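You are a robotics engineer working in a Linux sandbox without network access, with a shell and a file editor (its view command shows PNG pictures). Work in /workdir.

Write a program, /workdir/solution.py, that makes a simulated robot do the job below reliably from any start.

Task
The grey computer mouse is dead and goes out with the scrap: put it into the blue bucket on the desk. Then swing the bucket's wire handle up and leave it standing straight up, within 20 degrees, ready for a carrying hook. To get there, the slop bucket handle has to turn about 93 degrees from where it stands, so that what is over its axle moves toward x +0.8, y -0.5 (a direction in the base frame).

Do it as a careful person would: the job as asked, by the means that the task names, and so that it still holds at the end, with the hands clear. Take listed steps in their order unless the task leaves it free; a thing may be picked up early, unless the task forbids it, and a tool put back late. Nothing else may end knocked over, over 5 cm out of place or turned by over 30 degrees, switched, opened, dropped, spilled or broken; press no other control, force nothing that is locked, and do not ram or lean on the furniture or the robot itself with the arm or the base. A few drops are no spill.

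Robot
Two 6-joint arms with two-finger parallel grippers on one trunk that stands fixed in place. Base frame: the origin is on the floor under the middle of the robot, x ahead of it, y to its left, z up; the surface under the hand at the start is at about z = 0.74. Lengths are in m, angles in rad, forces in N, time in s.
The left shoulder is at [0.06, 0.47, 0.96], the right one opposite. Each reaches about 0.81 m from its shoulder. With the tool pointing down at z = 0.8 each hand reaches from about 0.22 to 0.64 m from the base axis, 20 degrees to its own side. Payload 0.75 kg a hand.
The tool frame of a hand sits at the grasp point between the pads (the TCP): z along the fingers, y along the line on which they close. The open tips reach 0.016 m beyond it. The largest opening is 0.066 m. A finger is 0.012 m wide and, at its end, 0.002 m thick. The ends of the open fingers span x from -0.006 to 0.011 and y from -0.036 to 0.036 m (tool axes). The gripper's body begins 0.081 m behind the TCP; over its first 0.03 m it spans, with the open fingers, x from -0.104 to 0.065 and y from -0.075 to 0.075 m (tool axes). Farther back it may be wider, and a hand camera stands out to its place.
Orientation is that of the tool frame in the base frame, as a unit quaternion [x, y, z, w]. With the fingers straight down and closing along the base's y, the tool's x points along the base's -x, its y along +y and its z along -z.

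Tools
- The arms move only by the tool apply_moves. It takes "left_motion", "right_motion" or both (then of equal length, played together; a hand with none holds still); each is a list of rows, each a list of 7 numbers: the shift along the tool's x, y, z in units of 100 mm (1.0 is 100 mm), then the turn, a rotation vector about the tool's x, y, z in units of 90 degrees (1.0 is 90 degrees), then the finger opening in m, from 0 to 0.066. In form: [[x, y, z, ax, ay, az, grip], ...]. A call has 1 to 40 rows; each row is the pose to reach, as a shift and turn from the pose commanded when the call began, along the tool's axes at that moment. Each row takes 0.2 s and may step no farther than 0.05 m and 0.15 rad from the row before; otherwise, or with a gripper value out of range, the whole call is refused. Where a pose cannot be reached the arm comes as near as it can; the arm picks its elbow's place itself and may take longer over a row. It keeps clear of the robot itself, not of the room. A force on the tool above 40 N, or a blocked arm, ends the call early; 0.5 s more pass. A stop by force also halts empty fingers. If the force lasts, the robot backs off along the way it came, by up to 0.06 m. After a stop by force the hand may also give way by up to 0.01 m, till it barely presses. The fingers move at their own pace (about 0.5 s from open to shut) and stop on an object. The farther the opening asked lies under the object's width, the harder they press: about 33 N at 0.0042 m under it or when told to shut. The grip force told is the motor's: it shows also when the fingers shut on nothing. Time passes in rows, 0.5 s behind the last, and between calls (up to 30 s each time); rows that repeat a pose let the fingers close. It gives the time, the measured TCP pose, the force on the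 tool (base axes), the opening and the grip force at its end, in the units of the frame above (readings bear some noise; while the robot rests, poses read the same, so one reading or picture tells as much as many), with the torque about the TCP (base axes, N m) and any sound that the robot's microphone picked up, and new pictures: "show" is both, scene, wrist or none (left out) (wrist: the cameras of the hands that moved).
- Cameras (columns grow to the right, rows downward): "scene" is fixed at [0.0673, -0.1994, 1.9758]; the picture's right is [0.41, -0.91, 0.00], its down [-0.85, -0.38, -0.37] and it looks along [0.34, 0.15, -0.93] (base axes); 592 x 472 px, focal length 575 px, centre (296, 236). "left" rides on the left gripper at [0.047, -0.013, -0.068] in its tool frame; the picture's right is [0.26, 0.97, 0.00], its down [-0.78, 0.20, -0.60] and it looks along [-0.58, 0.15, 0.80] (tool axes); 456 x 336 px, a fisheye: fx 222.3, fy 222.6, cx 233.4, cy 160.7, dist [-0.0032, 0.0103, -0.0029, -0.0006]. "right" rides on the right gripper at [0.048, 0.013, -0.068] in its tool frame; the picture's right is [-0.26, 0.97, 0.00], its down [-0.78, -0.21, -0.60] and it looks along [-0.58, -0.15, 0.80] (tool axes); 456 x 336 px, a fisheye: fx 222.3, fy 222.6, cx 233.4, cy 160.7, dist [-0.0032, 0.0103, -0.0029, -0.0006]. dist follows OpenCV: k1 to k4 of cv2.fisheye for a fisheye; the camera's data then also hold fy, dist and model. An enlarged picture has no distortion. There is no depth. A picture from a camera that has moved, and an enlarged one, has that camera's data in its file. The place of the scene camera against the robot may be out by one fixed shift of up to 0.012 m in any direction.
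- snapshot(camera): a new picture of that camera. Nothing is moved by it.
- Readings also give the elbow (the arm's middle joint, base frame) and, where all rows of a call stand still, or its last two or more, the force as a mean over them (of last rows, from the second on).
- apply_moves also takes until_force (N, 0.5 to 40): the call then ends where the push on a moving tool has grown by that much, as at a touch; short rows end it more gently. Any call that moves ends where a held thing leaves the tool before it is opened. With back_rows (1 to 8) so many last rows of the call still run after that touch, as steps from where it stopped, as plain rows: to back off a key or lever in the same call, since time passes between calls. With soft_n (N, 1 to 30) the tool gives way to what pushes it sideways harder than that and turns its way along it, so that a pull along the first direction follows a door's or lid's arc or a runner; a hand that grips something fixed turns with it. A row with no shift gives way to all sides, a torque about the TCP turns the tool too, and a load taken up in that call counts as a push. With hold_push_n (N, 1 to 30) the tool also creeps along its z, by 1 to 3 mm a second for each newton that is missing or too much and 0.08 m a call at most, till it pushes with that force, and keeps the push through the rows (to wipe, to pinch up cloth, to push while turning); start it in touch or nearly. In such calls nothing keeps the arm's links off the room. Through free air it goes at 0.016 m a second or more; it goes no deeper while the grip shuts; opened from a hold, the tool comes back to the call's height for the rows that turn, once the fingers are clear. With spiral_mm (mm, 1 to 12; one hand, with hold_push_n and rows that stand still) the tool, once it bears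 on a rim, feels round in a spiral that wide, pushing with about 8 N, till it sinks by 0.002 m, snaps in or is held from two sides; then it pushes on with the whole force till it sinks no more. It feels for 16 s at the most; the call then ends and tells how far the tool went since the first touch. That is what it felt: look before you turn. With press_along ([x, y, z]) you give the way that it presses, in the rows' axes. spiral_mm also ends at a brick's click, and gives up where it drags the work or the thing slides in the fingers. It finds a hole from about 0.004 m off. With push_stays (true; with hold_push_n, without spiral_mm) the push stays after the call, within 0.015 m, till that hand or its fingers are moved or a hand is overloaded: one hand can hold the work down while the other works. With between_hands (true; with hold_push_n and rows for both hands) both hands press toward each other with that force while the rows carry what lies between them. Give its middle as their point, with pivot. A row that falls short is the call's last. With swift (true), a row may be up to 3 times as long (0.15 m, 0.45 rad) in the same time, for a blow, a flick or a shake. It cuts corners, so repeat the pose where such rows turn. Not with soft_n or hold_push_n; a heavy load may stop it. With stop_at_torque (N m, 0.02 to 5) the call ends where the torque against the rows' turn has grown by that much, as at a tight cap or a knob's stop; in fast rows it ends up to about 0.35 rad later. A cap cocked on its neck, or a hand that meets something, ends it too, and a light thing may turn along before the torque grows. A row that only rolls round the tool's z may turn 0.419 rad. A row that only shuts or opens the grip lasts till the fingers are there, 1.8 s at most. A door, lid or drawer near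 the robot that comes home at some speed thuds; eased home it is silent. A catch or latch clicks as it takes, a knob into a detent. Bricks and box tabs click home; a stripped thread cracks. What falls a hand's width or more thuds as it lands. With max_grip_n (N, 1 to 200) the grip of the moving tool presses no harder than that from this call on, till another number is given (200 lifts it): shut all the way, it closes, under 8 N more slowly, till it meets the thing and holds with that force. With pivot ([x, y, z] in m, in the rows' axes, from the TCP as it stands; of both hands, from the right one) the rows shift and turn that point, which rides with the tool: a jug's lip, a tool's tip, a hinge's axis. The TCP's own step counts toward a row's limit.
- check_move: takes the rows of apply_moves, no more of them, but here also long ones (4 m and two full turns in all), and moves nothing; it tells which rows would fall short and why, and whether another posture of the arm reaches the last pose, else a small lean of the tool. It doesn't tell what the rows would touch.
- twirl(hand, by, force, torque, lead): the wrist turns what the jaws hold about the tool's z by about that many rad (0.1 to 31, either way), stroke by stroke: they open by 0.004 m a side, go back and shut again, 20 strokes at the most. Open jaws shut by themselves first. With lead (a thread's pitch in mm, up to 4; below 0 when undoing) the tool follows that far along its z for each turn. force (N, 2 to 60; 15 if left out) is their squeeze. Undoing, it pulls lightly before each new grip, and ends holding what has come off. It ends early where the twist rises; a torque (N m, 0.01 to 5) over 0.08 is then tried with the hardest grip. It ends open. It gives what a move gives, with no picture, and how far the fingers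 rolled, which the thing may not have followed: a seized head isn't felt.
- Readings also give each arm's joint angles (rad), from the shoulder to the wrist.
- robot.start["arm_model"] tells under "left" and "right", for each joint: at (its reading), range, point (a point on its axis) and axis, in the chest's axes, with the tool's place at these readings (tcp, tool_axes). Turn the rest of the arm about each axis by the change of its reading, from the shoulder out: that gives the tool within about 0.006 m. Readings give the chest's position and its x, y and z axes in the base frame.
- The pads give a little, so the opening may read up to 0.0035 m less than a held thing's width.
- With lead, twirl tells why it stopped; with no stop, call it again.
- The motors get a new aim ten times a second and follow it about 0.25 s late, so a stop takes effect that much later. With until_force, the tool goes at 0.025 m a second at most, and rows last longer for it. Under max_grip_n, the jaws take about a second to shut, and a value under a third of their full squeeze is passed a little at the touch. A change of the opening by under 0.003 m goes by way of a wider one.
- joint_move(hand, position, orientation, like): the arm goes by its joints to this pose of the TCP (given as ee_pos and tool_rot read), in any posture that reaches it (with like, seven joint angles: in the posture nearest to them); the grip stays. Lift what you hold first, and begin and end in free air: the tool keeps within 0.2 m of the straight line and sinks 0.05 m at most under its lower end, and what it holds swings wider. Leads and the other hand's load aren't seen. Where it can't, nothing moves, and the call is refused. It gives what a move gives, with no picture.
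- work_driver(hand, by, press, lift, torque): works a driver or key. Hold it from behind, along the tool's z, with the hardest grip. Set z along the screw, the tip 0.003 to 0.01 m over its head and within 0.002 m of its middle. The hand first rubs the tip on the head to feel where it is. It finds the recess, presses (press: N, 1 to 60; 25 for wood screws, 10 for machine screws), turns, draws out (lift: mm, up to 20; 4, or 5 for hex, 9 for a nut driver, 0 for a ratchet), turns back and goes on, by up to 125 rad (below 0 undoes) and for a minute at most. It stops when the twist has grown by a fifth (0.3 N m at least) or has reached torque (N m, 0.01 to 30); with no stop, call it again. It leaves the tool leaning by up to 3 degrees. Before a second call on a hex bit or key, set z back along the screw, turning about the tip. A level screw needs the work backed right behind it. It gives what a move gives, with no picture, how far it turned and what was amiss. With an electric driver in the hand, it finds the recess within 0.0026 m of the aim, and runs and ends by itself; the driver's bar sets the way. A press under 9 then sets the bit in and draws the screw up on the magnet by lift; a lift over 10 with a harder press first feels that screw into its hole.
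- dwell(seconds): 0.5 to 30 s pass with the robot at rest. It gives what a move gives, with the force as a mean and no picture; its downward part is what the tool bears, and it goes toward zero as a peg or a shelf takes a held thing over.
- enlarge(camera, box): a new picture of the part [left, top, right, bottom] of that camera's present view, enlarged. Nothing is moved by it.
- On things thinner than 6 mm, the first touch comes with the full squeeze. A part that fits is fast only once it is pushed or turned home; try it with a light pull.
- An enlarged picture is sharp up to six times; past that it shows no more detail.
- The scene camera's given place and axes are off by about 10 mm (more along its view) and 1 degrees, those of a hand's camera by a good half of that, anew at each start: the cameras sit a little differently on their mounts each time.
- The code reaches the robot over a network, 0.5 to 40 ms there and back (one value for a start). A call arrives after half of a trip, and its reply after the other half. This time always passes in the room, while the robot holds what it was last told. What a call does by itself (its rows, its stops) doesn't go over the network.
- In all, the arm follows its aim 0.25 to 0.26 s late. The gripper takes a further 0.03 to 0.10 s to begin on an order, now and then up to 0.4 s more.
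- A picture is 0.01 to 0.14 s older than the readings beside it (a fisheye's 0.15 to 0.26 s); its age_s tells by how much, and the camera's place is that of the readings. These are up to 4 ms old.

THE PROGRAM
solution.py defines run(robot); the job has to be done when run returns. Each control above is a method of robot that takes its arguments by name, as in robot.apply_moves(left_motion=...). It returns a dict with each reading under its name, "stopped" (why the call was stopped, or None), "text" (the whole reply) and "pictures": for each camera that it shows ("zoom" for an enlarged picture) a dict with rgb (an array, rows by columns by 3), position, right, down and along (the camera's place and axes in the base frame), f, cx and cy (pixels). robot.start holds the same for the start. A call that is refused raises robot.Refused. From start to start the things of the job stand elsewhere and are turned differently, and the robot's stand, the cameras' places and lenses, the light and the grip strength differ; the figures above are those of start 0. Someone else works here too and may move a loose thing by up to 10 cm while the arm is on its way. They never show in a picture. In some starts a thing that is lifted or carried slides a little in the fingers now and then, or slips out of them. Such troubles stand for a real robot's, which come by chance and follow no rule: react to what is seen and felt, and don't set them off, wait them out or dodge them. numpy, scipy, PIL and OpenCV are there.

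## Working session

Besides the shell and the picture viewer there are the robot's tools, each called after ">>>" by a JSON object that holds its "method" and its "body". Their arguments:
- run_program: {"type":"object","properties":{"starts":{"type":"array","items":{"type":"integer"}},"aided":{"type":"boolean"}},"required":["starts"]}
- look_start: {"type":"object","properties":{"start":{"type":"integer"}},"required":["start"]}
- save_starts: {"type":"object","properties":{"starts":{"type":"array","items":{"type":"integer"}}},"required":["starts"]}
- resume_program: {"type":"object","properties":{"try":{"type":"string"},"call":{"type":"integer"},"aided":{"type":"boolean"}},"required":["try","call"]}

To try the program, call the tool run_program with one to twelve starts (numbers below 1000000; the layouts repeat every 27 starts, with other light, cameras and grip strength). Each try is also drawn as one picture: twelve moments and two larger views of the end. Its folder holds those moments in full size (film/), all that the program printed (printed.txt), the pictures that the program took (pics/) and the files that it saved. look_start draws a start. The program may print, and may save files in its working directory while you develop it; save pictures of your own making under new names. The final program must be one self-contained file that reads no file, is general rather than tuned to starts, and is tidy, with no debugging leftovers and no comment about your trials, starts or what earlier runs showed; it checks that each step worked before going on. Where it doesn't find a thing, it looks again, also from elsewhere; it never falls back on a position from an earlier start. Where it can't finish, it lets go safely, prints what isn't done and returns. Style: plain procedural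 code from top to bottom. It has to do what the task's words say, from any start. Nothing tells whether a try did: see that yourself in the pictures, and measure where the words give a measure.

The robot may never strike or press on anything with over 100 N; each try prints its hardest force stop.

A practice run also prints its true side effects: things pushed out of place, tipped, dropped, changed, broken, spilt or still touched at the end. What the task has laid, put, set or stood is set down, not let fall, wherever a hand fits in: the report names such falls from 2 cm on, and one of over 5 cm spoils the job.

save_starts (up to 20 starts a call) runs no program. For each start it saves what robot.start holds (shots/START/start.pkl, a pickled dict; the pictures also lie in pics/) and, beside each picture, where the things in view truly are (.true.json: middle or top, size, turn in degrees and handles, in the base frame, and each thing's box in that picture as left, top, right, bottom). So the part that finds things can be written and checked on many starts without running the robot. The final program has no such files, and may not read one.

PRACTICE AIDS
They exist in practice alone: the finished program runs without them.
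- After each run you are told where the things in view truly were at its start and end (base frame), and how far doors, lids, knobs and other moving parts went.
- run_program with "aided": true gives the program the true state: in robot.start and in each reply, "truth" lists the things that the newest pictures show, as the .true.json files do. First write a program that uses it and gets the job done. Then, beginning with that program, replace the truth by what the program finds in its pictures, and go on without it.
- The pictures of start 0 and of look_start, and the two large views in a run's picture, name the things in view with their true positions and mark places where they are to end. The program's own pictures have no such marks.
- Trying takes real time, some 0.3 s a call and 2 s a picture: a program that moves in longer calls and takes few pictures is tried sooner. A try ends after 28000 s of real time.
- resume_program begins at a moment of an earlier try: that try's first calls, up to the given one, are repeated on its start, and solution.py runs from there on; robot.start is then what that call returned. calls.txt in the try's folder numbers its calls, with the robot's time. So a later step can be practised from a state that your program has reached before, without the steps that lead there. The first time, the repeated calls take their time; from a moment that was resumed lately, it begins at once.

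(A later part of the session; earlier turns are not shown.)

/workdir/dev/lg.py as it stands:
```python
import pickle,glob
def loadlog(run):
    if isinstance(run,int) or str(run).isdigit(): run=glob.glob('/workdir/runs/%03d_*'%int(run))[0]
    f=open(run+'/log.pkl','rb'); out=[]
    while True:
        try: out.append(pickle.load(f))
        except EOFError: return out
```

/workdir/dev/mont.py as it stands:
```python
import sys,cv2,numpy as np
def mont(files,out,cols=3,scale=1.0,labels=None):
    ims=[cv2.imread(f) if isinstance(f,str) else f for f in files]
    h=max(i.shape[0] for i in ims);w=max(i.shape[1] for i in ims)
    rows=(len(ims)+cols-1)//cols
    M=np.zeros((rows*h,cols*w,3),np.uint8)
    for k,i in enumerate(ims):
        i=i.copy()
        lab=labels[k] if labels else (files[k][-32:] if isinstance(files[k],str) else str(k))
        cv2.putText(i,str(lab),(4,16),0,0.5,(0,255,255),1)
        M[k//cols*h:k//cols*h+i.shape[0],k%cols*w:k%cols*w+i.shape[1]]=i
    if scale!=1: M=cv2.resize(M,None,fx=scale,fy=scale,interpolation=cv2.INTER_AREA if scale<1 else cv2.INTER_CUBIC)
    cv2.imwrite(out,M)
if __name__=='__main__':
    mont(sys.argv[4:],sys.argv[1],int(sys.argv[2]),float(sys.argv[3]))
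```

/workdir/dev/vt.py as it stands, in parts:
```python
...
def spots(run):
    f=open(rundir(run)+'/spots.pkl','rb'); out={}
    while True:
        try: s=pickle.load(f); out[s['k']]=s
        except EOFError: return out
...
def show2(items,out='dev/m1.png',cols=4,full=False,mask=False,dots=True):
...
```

```bash
cd /workdir; for r in 043_start252 044_start14 045_start20; do echo == $r; grep -E '^ +s.*mouse|plan_|fingers|\?\?|!!' runs/$r/trace.txt | sed -E 's/ +/ /g' | cut -c1-170 | head -12; done; python - <<'E'
exec(open('dev/vt.py').read())
S=spots('43'); print(S[max(S)]['truth']['grey mouse'])
E
```

```text
== 043_start252
 s9 scene mouse ?? MISS [0.31, 0.3, 0.29, 0.26, 'n228/228'] [ 0.352 -0.165 0.76 0.478 0.001] err [ 0.003 0.002 -0.006 -2.541 -2.337] 0.4s
 s14 scene mouse ?? MISS [0.26, 0.22, 0.2, 0.19, 'n222/229'] [0.446 0.049 0.761 0.291 0. ] err [ 0.097 0.216 -0.005 -2.729 -2.338] 0.5s
 s19 scene mouse ?? MISS [0.3, 0.3, 0.29, 0.29, 'n230/230'] [ 0.344 -0.17 0.761 0.29 0.002] err [-0.005 -0.003 -0.005 -2.73 -2.337] 0.5s
 s26 scene mouse ?? MISS [0.23, 0.19, 0.19, 0.15, 'n197/197'] [ 0.56 -0.304 0.761 -1.751 0.001] err [ 0.211 -0.137 -0.005 1.513 -2.338] 0.4s
 plan_lookout 0.081 left [0.422 0.117 0.761]
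 s34 left mouse ?? MISS [0.22, 0.2, 0.19, 0.18, 'n186/192'] [0.422 0.113 0.76 0. 0. ] err [ 0.073 0.28 -0.006 -3.019 -2.339] 0.4s
 s35 left mouse ?? MISS [0.25, 0.22, 0.22, 0.19, 'n225/225'] [0.422 0.113 0.76 0. 0. ] err [ 0.073 0.28 -0.006 -3.019 -2.339] 4.1s
 plan_lookout 0.082 right [ 0.422 -0.073 0.761]
 s40 right mouse ?? MISS [0.22, 0.21, 0.13, 0.13, 'n157/219'] [ 0.422 -0.077 0.76 0. 0. ] err [ 0.073 0.09 -0.006 -3.019 -2.339] 0.4s
 s41 right mouse ?? MISS [0.28, 0.06, 0.0, 0.0, 'n194/215'] [ 0.422 -0.077 0.76 0. 0. ] err [ 0.073 0.09 -0.006 -3.019 -2.339] 3.9s
 plan_lookout 0.082 left [0.422 0.307 0.761]
 s45 left mouse ?? MISS [0.16, 0.15, 0.15, 0.13, 'n185/231'] [0.422 0.303 0.76 0. 0. ] err [ 0.073 0.47 -0.006 -3.019 -2.339] 0.4s
== 044_start14
 s9 scene mouse ?? MISS [0.25, 0.23, 0.21, 0.21, 'n209/228'] [0.415 0.192 0.761 3.14 0.001] err [-0.055 0.398 -0.001 1.848 -2.931] 0.4s
 s14 scene mouse(BACK) ok [0.66, 0.66, 0.49, 0.37, 'n143/143'] [ 0.442 -0.215 0.761 -1.855 0.002] err [-0.028 -0.009 -0.001 3.137 -2.93 ] 0.4s
 plan_pick right tilt 35 side -0.6 room 0.034 [ 0.431 -0.045] from [ 0.442 -0.215 -1.855]
 s16 scene mouse(BACK) ok [0.66, 0.66, 'n143/143'] [ 0.439 -0.214 0.761 -1.853 0.004] err [-0.031 -0.008 -0.001 3.138 -2.929] 0.1s
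 s21 right mouse ?? MISS [0.24, 0.15, 0.14, 0.14, 'n175/175'] [ 0.438 -0.209 0.761 -1.853 0.003] err [-0.032 -0.003 -0.001 3.138 -2.929] 0.4s
 s22 right mouse ?? MISS [0.21, 0.19, 0.16, 0.16, 'n191/210'] [ 0.438 -0.209 0.761 -1.853 0.003] err [-0.032 -0.003 -0.001 3.138 -2.929] 4.2s
 s30 scene mouse(BACK) ok [0.71, 0.71, 0.51, 0.35, 'n143/143'] [ 0.436 -0.208 0.761 -1.852 0.003] err [-0.034 -0.002 -0.001 3.139 -2.929] 0.4s
 plan_pick right tilt 35 side -0.6 room 0.033 [ 0.433 -0.02 ] from [ 0.436 -0.208 -1.852]
 s32 scene mouse(BACK) ok [0.7, 0.7, 'n143/143'] [ 0.435 -0.207 0.761 -1.852 0.004] err [-0.035 -0.001 -0.001 3.14 -2.928] 0.1s
 s36 right mouse(BACK) ?? MISS [0.18, 0.16, 0.16, 0.16, 'n167/167'] [ 0.435 -0.207 0.761 -1.852 0.004] err [-0.035 -0.001 -0.001 3.14 -2.928] 0.4s
 s37 right mouse(BACK) ?? MISS [0.31, 0.27, 0.24, 0.23, 'n154/154'] [ 0.435 -0.207 0.761 -1.852 0.004] err [-0.035 -0.001 -0.001 3.14 -2.928] 3.9s
 s45 scene mouse(BACK) ok [0.73, 0.73, 0.5, 0.36, 'n143/143'] [ 0.434 -0.206 0.761 -1.852 0.002] err [-0.036 -0. -0.001 3.14 -2.93 ] 0.4s
== 045_start20
 s9 scene mouse ?? MISS [0.09, 0.09, 0.04, 0.01, 'n45/219'] [ 0.408 0.069 0.761 -1.067 0.002] err [-0.033 0.276 -0.001 -0.421 -2.93 ] 0.3s
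 s14 scene mouse(BACK) ok [0.64, 0.64, 0.39, 0.37, 'n164/164'] [ 0.449 -0.196 0.761 2.49 0.003] err [ 0.008 0.011 -0.001 3.135 -2.929] 0.4s
 plan_pick right tilt 35 side -0.2 room 0.034 [ 0.413 -0.113] from [ 0.449 -0.196 2.49 ]
 s17 scene mouse(BACK) ok [0.57, 0.57, 'n90/166'] [ 0.448 -0.196 0.761 2.492 0.004] err [ 0.007 0.011 -0.001 3.137 -2.928] 0.1s
 s19 right bucket ?? MISS [] [ 0.47 0.132 -1.888] err [ 0.005 -0.002 -0.003] 0.0s
 s22 right mouse(BACK) ?? MISS [0.36, 0.33, 0.32, 0.28, 'n161/177'] [ 0.448 -0.196 0.761 2.492 0.004] err [ 0.007 0.011 -0.001 3.137 -2.928] 0.4s
 s23 right mouse(BACK) ok [0.47, 0.44, 0.43, 0.4, 'n199/199'] [ 0.498 -0.29 0.761 2.898 0.017] err [ 0.057 -0.083 -0.001 -2.739 -2.915] 4.1s
 plan_pick right tilt 40 side -0.1 room 0.034 [ 0.423 -0.092] from [ 0.498 -0.29 2.898]
 s25 scene mouse(BACK) ?? MISS [0.08, 0.05, 'n41/183'] [ 0.498 -0.29 0.761 2.898 0.017] err [ 0.057 -0.083 -0.001 -2.739 -2.915] 0.1s
 s26 right bucket ?? MISS [] [ 0.471 0.131 -1.888] err [ 0.006 -0.003 -0.003] 0.0s
 s29 right mouse(BACK) ?? MISS [0.36, 0.34, 0.32, 0.27, 'n159/184'] [ 0.498 -0.29 0.761 2.898 0.017] err [ 0.057 -0.083 -0.001 -2.739 -2.915] 0.4s
 s30 right mouse(BACK) ?? MISS [0.38, 0.36, 0.33, 0.33, 'n144/185'] [ 0.498 -0.29 0.761 2.898 0.017] err [ 0.057 -0.083 -0.001 -2.739 -2.915] 4.0s
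{'name': 'grey mouse', 'centre': [0.349, -0.167, 0.766], 'size': [0.073, 0.12, 0.038], 'yaw': 83.0, 'tilt': 134, 'foot_top_z': [0.707, 0.824]}
```

```bash
cd /workdir && sed -n 1,22p runs/044_start14/trace.txt | sed -E 's/ +/ /g' | cut -c1-170; grep -E 'right right' runs/045_start20/trace.txt | head -3;  python - <<'E'
exec(open('dev/vt.py').read())
show2([('44',[20,36,37]),('45',[22,23]),('43',[8])],full=True,cols=3)
E
```

```text
 s1 scene desk ok [0.59, 0.59, 0.26, 0.23, 'n250/339'] [-0.014 0.197] err [-0.014 -0.003] 0.3s
 s2 scene bucket ok [0.65, 0.65, 0.65, 0.04, 'n117/117'] [ 0.427 0.256 -0. ] err [-0.014 -0.01 0.89 ] 0.2s
 s3 scene bucket ok [0.73, 0.73, 0.73, 0.73, 'n117/117'] [ 0.427 0.254 -0. ] err [-0.014 -0.012 0.89 ] 0.2s
 s4 scene handle ok [0.73, 0.73, 'n69/123'] [-0.073] err [-0.021] 0.1s
 s9 scene mouse ?? MISS [0.25, 0.23, 0.21, 0.21, 'n209/228'] [0.415 0.192 0.761 3.14 0.001] err [-0.055 0.398 -0.001 1.848 -2.931] 0.4s
 s14 scene mouse(BACK) ok [0.66, 0.66, 0.49, 0.37, 'n143/143'] [ 0.442 -0.215 0.761 -1.855 0.002] err [-0.028 -0.009 -0.001 3.137 -2.93 ] 0.4s
 plan_pick right tilt 35 side -0.6 room 0.034 [ 0.431 -0.045] from [ 0.442 -0.215 -1.855]
#15 86.8 move_mouse>pick>approach>travel>follow r 24 [ 0.423 -0.305 0.835] F [-11 -1 5] w 0.0661 
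 dq [ -4 -13 2 -8 -5 1] lead [ 1 16 -8 12 1 -6] mm [ 2 -3 4] lev 0.35
 s15 scene bucket ok [0.82, 0.82, 0.82, 0.82, 'n117/117'] [ 0.426 0.256 -0.904] err [-0.015 -0.01 -0.014] 0.2s
 s16 scene mouse(BACK) ok [0.66, 0.66, 'n143/143'] [ 0.439 -0.214 0.761 -1.853 0.004] err [-0.031 -0.008 -0.001 3.138 -2.929] 0.1s
 s17 right right ok [0.69, 0.69, 0.68, 0.68, 'n178/272'] [-0.004 0.002 -0.007 -0.003 0.001 0.004] 1.3s
 s18 right bucket ok [0.46, 0.46, 'n87/166'] [ 0.423 0.263 -0.904] err [-0.018 -0.003 -0.014] 0.1s
 s21 right mouse ?? MISS [0.24, 0.15, 0.14, 0.14, 'n175/175'] [ 0.438 -0.209 0.761 -1.853 0.003] err [-0.032 -0.003 -0.001 3.138 -2.929] 0.4s
 s22 right mouse ?? MISS [0.21, 0.19, 0.16, 0.16, 'n191/210'] [ 0.438 -0.209 0.761 -1.853 0.003] err [-0.032 -0.003 -0.001 3.138 -2.929] 4.2s
#24 99.3 move_mouse>pick>back_off><genexpr>>glide r 4 [ 0.425 -0.305 0.835] F [-12 -3 4] w 0.0661 
 dq [ 0 4 -2 0 0 0] lead [ 1 12 -6 12 1 -6] mm [ 0 0 -1] lev 0.35
 s23 scene bucket ok [0.82, 0.82, 0.82, 0.06, 'n117/117'] [ 0.423 0.262 -0.904] err [-0.018 -0.004 -0.014] 0.2s
#27 105.6 survey>park>travel>follow r 22 [ 0.23 -0.466 1.044] F [ 3 -2 -8] w 0.0661 
 dq [-3 -3 2 -3 0 4] lead [ 0 -9 -8 -1 4 1] mm [-1 -1 0] lev 0.15
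 s24 scene bucket ok [0.88, 0.88, 0.88, 0.88, 'n117/117'] [ 0.423 0.262 -0.904] err [-0.018 -0.004 -0.014] 0.2s
 s25 scene handle ok [0.72, 0.72, 'n69/123'] [-0.078] err [-0.025] 0.1s
   s18 right right ok [0.74, 0.73, 0.73, 0.73, 'n178/272'] [-0.004  0.007  0.003 -0.007 -0.    -0.004] 1.4s
```

View /workdir/dev/m1.png

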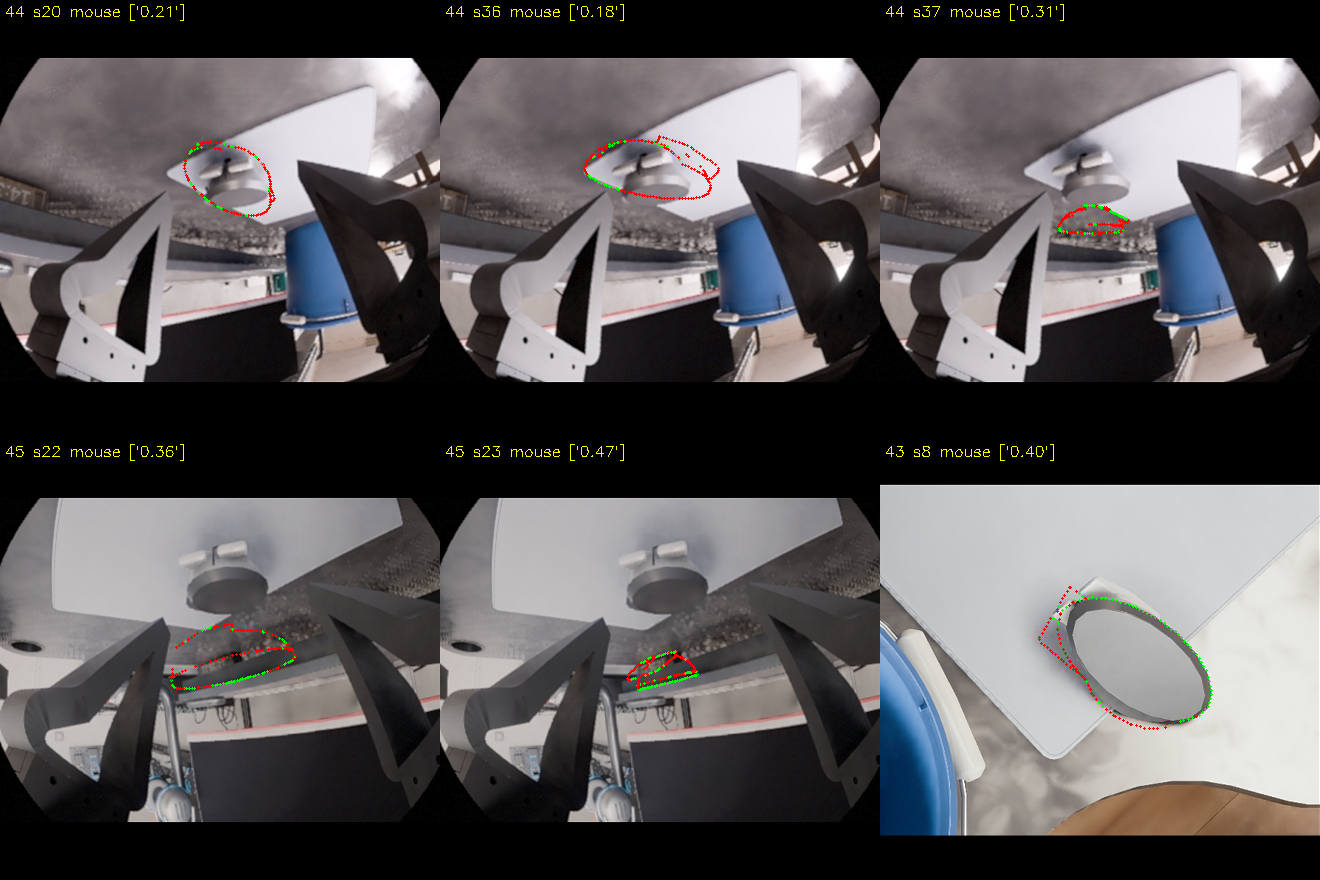

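```bash
cd /workdir && cp solution.py dev/solution_spy_exp.py && cp dev/solution_v8.py solution.py && wc -l dev/parts/*.py && diff -ru dev/parts_v8 dev/parts | head -400
```

```text
  125 dev/parts/10_head.py
   61 dev/parts/20_room.py
  134 dev/parts/22_looks.py
  267 dev/parts/24_belief.py
  149 dev/parts/26_clear.py
  274 dev/parts/28_plan.py
  130 dev/parts/30_motion.py
  144 dev/parts/40_sight.py
  112 dev/parts/45_find.py
  313 dev/parts/50_job.py
 1709 total
diff -ru dev/parts_v8/22_looks.py dev/parts/22_looks.py
--- dev/parts_v8/22_looks.py	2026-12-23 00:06:39.628144410 +0000
+++ dev/parts/22_looks.py	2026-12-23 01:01:28.712408405 +0000
@@ -29,15 +29,18 @@
 
 
 BUTTON = [(0.002, 0.0305), (-0.0012, 0.0363), (0.02, 0.0348), (0.028, 0.0327), (0.0555, 0.019), (0.057, 0.0155), (0.0535, 0.0142)]
-MOUSE_PARTS = [
-    solid(np.vstack([ring(0.0582, 0.0313, z, 20, (-0.003, 0.0)) for z in (0.001, 0.0055)]), 0),
-    solid(dome((-0.003, 0.0, 0.0057), 0.057, 0.03, 0.031), 2),
-    solid(dome((-0.0117, -0.0153, 0.0025), 0.037, 0.024, 0.0215), 1),
-    solid(prism(BUTTON, 0.0036, 0.0205), 3),
-    solid(prism(BUTTON, -0.0036, -0.0205), 3),
-    solid(prism(ring(0.006, 0.006, 0, 10, (0.0265, 0.0298))[:, :2], -0.0032, 0.0032), 0, -1),
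+MOUSE_PIECES = [
+    (np.vstack([ring(0.0582, 0.0313, z, 20, (-0.003, 0.0)) for z in (0.001, 0.0055)]), 0),
+    (dome((-0.003, 0.0, 0.0057), 0.057, 0.03, 0.031), 2),
+    (dome((-0.0117, -0.0153, 0.0025), 0.037, 0.024, 0.0215), 1),
+    (prism(BUTTON, 0.0036, 0.0205), 3),
+    (prism(BUTTON, -0.0036, -0.0205), 3),
+    (prism(ring(0.006, 0.006, 0, 10, (0.0265, 0.0298))[:, :2], -0.0032, 0.0032), 0, -1),
 ]
-MOUSE_SKIN = np.unique(np.vstack([part["ends"][:, 0] for part in MOUSE_PARTS]), axis=0)
+# How the pieces lie in the mouse's level frame when it rests on its sole, and when it is overturned.
+MOUSE_RESTS = [(np.zeros(3), np.eye(3)), (np.array([-0.008, 0.0, 0.0387]), turn(1, -0.21) @ turn(0, np.pi))]
+MOUSE_PARTS = [[solid(origin + points @ axes.T, *looks) for points, *looks in MOUSE_PIECES] for origin, axes in MOUSE_RESTS]
+MOUSE_SKIN = [np.unique(np.vstack([part["ends"][:, 0] for part in parts]), axis=0) for parts in MOUSE_PARTS]
 BUCKET_PARTS = [
     solid(np.vstack([ring(FOOT_RADIUS, FOOT_RADIUS, DESK_TOP, 36), ring(MOUTH_RADIUS, MOUTH_RADIUS, BUCKET_TOP - 0.006, 36)]), 1, 1),
     solid(np.vstack([np.vstack([ring(RIM_RADIUS, RIM_RADIUS, z, 48), ring(0.045, 0.045, z, 24, (0.045 - SPOUT_RADIUS, 0))])
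@@ -69,7 +72,7 @@
 def parts_of(world, thing):
     if thing in HANDS:
         return finger_parts(FINGER_TIP, world[thing]["width"])
-    return MOUSE_PARTS if thing == "mouse" else BUCKET_PARTS
+    return MOUSE_PARTS[world["overturned"]] if thing == "mouse" else BUCKET_PARTS
 
 
 def crossing(part, points, eye, margin=0.0):
diff -ru dev/parts_v8/28_plan.py dev/parts/28_plan.py
--- dev/parts_v8/28_plan.py	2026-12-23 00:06:39.627500850 +0000
+++ dev/parts/28_plan.py	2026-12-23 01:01:28.713336715 +0000
@@ -40,17 +40,23 @@
     origin, axes = hold(tilt, side)
     body = origin[:, None] + LINK_BALLS[4][:, :3] @ np.swapaxes(axes, 1, 2)
     over = (ball_distance(body, MOUSE_BALLS[:, :3], MOUSE_BALLS[:, 3]) - LINK_BALLS[4][:, 3]).min(1)
+    if world["overturned"]:
+        over = np.minimum(over, 0.01 + 0.04 * tilt)    # the sole, wider than the buttons, is in the fingers' way
     q = np.array([posture(hand, *backed(chain(mouse, (origin, axes)), by)) for by in (0.0, STAND_OFF)])
     gap = np.minimum(clearance(world, hand, q, touch=["desk"], skip=["mouse", "other arm"]), over)
     return (np.minimum(gap, 0.035) + ease(q)).min(0) - 0.004 * np.abs(q[1] - q[0]).max(-1) - 0.008 * (side > 0)
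 
 
+def lowest(world, axes):
+    """How high over its origin the lowest point of a mouse with these axes is."""
+    return (axes[..., 2, :] @ MOUSE_SKIN[world["overturned"]].T).min(-1)
+
+
 def bucket_postures(world, hand, load, v, height):
     """Postures that hold the mouse at a height over the bucket's floor; v is its shift, yaw, roll and pitch."""
     centre = frame(world, "bucket")[0]
     axes = turn(2, bearing(SHOULDER[hand] - centre) + v[..., 2]) @ turn(0, v[..., 3]) @ turn(1, v[..., 4])
-    lowest = (axes[..., 2, :] @ MOUSE_SKIN.T).min(-1)
-    origin = centre + np.stack([v[..., 0], v[..., 1], BUCKET_FLOOR + height - lowest], -1)
+    origin = centre + np.stack([v[..., 0], v[..., 1], BUCKET_FLOOR + height - lowest(world, axes)], -1)
     return posture(hand, *chain((origin, axes), inverse(load)))
 
 
@@ -90,7 +96,7 @@
 
     (origin, axes), centre = frame(world, "mouse"), frame(world, "bucket")[0]
     angles = Rotation.from_matrix(axes).as_euler("ZXY") - [bearing(SHOULDER[hand] - centre), 0, 0]
-    return ascent(world, hand, np.r_[(origin - centre)[:2], angles], origin[2] + (MOUSE_SKIN @ axes[2]).min() - BUCKET_FLOOR, merit)
+    return ascent(world, hand, np.r_[(origin - centre)[:2], angles], origin[2] + lowest(world, axes) - BUCKET_FLOOR, merit)
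 
 
 def plan_entry(world, hand, bottom):
diff -ru dev/parts_v8/40_sight.py dev/parts/40_sight.py
--- dev/parts_v8/40_sight.py	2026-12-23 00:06:39.627880610 +0000
+++ dev/parts/40_sight.py	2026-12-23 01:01:28.713577445 +0000
@@ -83,9 +83,17 @@
     return guessed(world, "mouse", np.column_stack([pinches, v[:, 3], np.zeros((len(v), 2))]))
 
 
+def either_way_up(world, picture, steps, reach, cover, count):
+    """Quality and state of the mouse's best fit as lying on its sole, and as overturned."""
+    ways = (fits(dict(world, overturned=way), picture, "mouse", mouse_states(world, steps), reach, cover, count) for way in (False, True))
+    return [found[0][:2] if found else (0.0, world["state"]) for found in ways]
+
+
 def see_mouse(world, picture, credit=0.1):
-    """Find the mouse near where it is thought to lie, however it is turned."""
+    """Find the mouse near where it is thought to lie, however it is turned. That it has fallen on its back has to be plain."""
     loose = loosened(world["cover"], "mouse", SHIFTED["mouse"])
+    (on_sole, _), (on_back, _) = either_way_up(world, picture, [0.0], 0.05, loose, 4)
+    world["overturned"] = bool(on_back > (on_sole if world["overturned"] else max(on_sole, SURE["mouse"]) + 0.1))
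     spreads = [[0.0]] if picture["camera"] == "scene" else [[0.0], [0.0, -0.045, 0.045, -0.09, 0.09]]
     world["mouse seen"] = any(spot(world, picture, "mouse", mouse_states(world, steps), 0.05, loose, 4 * len(steps), credit)
                               for steps in spreads)
diff -ru dev/parts_v8/45_find.py dev/parts/45_find.py
--- dev/parts_v8/45_find.py	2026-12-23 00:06:39.627674130 +0000
+++ dev/parts/45_find.py	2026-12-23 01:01:28.713760965 +0000
@@ -90,7 +90,7 @@
     parts = sorted(parts, key=lambda place: np.linalg.norm(place - last))
     for place in parts:
         picture = look(world, "scene", expect_mouse(world, place), 0.22)
-        for quality, state, _ in fits(world, picture, "mouse", mouse_states(world, [0.0, -0.12, 0.12]), 0.07, world["cover"], 12)[:1]:
+        for quality, state in either_way_up(world, picture, [0.0, -0.12, 0.12], 0.07, world["cover"], 12):
             world["state"][SLOT["mouse"]] = state[SLOT["mouse"]]
             if quality > 0.3 and see_mouse(world, look(world, "scene", frame(world, "mouse")[0], 0.12), 0.0):
                 return
diff -ru dev/parts_v8/50_job.py dev/parts/50_job.py
--- dev/parts_v8/50_job.py	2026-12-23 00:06:39.627999790 +0000
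+++ dev/parts/50_job.py	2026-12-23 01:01:28.714041095 +0000
@@ -278,7 +278,7 @@
 
 def new_world(robot):
     world = {"robot": robot, "state": np.zeros(ENDS[-1]), "cover": np.diag(np.concatenate(list(DOUBT.values())) ** 2),
-             "holder": None, "mouse seen": False, "scene camera": camera_pose(robot.start["pictures"]["scene"]),
+             "holder": None, "mouse seen": False, "overturned": False, "scene camera": camera_pose(robot.start["pictures"]["scene"]),
              **{hand: {"grip": OPEN, "lag": 0.085, "calibrated": False} for hand in HANDS}}
     note(world, robot.start)
     for hand in HANDS:
```

```bash
cd /workdir && cat dev/parts/45_find.py
```

```text
# ---------------------------------------------------------------- getting about and searching

NEAR, LEG = 0.1, 0.15    # a gap that a shifted bucket could close, and how far the hand goes there between two looks


def bucket_moved(world):
    """Tells whether the bucket is seen to stand elsewhere than was thought."""
    before = frame(world, "bucket")[0]
    return see_bucket(world, look(world, "scene")) and np.linalg.norm(frame(world, "bucket")[0] - before) > 0.015


def follow(world, hand, path):
    """Take an arm through these postures; near the bucket it goes leg by leg, with a look before each."""
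    load = load_of(world, hand)
    while len(path):
        near = rim_gap(world, hand, path, load) < NEAR
        far = np.linalg.norm(tool_pose(hand, path)[0] - frame(world, hand)[0], axis=1) > LEG
        count = max(np.argmax(np.r_[(near & far)[:-3], False, False, False, True]), 1)
        if not drive(world, hand, path[:count], 0.02 if load else 0.03):
            return False
        path = path[count:]
        if len(path) and bucket_moved(world):
            return False
    return True


def travel(world, hand, goal):
    """Take an arm to a posture through free air."""
    if clearance(world, hand, goal[None], load_of(world, hand))[0] < 0:
        return False
    routes = (route(world, hand, goal, margin) for margin in (0.04, 0.025, 0.012))
    path = next((path for path in routes if path is not None), None)
    return path is not None and follow(world, hand, path)


def park(world, hand):
    """Take an arm out of the way and out of the scene camera's view of the desk."""
    for _ in range(3):
        if np.abs(joints(world, hand) - PARKED[hand]).max() < 0.15 or travel(world, hand, PARKED[hand]):
            return
    raise Unfinished(f"the {hand} arm finds no free way back")


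def peer(world, point):
    """A picture of a place from the hand that can look at it best, or None."""
    worth, hand, q = plan_lookout(world, point)
    if worth < 0.01:
        return None
    park(world, other_hand(hand))
    return look(world, hand) if travel(world, hand, q) else None


def find_desk(world):
    states = guessed(world, "desk", grid([0.0], np.arange(-0.3, 0.41, 0.1)))
    if not any(spot(world, look(world, camera), "desk", states, 0.1, world["cover"]) for camera in CAMERAS):
        raise Unfinished("the desk is not to be seen")


def find_bucket(world):
    """Find the bucket anywhere on the desk."""
    states = guessed(world, "bucket", grid([0.42], np.arange(-0.6, 0.61, 0.1), [world["state"][SLOT["bucket"]][2]]))
    loose = loosened(world["cover"], "bucket", [0.3, 0.3, 0])
    if not any(spot(world, look(world, camera), "bucket", states, 0.15, loose) for camera in CAMERAS):
        raise Unfinished("the bucket is not to be seen")


def find_handle(world, lifts):
    """Find how the bucket is turned and at which of these lifts its handle is."""
    for _ in range(2):
        picture = look(world, "scene", frame(world, "handle")[0], 0.2)
        if see_bucket(world, picture) and see_turn(world, picture, lifts):
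            return
    axle, axes = frame(world, "handle")
    for side in turn(2, np.radians([0, 180, 90, -90])):
        picture = peer(world, axle + 1.1 * WIRE_RADIUS * side @ axes[:, 0])
        if picture is not None and see_bucket(world, picture, close=True) and see_handle(world, picture, lifts):
            return
    raise Unfinished("the bucket's handle is not to be seen")


def expect_mouse(world, place):
    assume(world, "mouse", [*(place * [1, 1, 0] + MOUSE_SEAT * UP + PINCH), 0, 0, 0], DOUBT["mouse"])
    return frame(world, "mouse")[0] + 0.02 * UP


def find_mouse(world):
    """Search the desk for the mouse, part by part; failing that, look with a hand into the bucket and wherever else it may hide."""
    last, bucket = frame(world, "mouse")[0], frame(world, "bucket")[0]
    parts = frame(world, "desk")[0] + grid([0.45], np.arange(-0.5, 0.51, 0.2), [0.0])
    parts = sorted(parts, key=lambda place: np.linalg.norm(place - last))
    for place in parts:
        picture = look(world, "scene", expect_mouse(world, place), 0.22)
        for quality, state in either_way_up(world, picture, [0.0, -0.12, 0.12], 0.07, world["cover"], 12):
            world["state"][SLOT["mouse"]] = state[SLOT["mouse"]]
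            if quality > 0.3 and see_mouse(world, look(world, "scene", frame(world, "mouse")[0], 0.12), 0.0):
                return
    for place in [last, bucket, *(bucket + 0.19 * heading(np.radians([-90, 90]))), *parts]:
        middle = expect_mouse(world, place)
        picture = peer(world, middle) if may_lie(world, world["state"]) else None
        if picture is not None and see_mouse(world, picture, 0.0):
            return
    raise Unfinished("the mouse is not to be seen")


def survey(world, lifts=LYING):
    """With the arms out of the way, see how the bucket stands."""
    find_bucket(world)
    for hand in HANDS:
        park(world, hand)
    find_handle(world, lifts)
```

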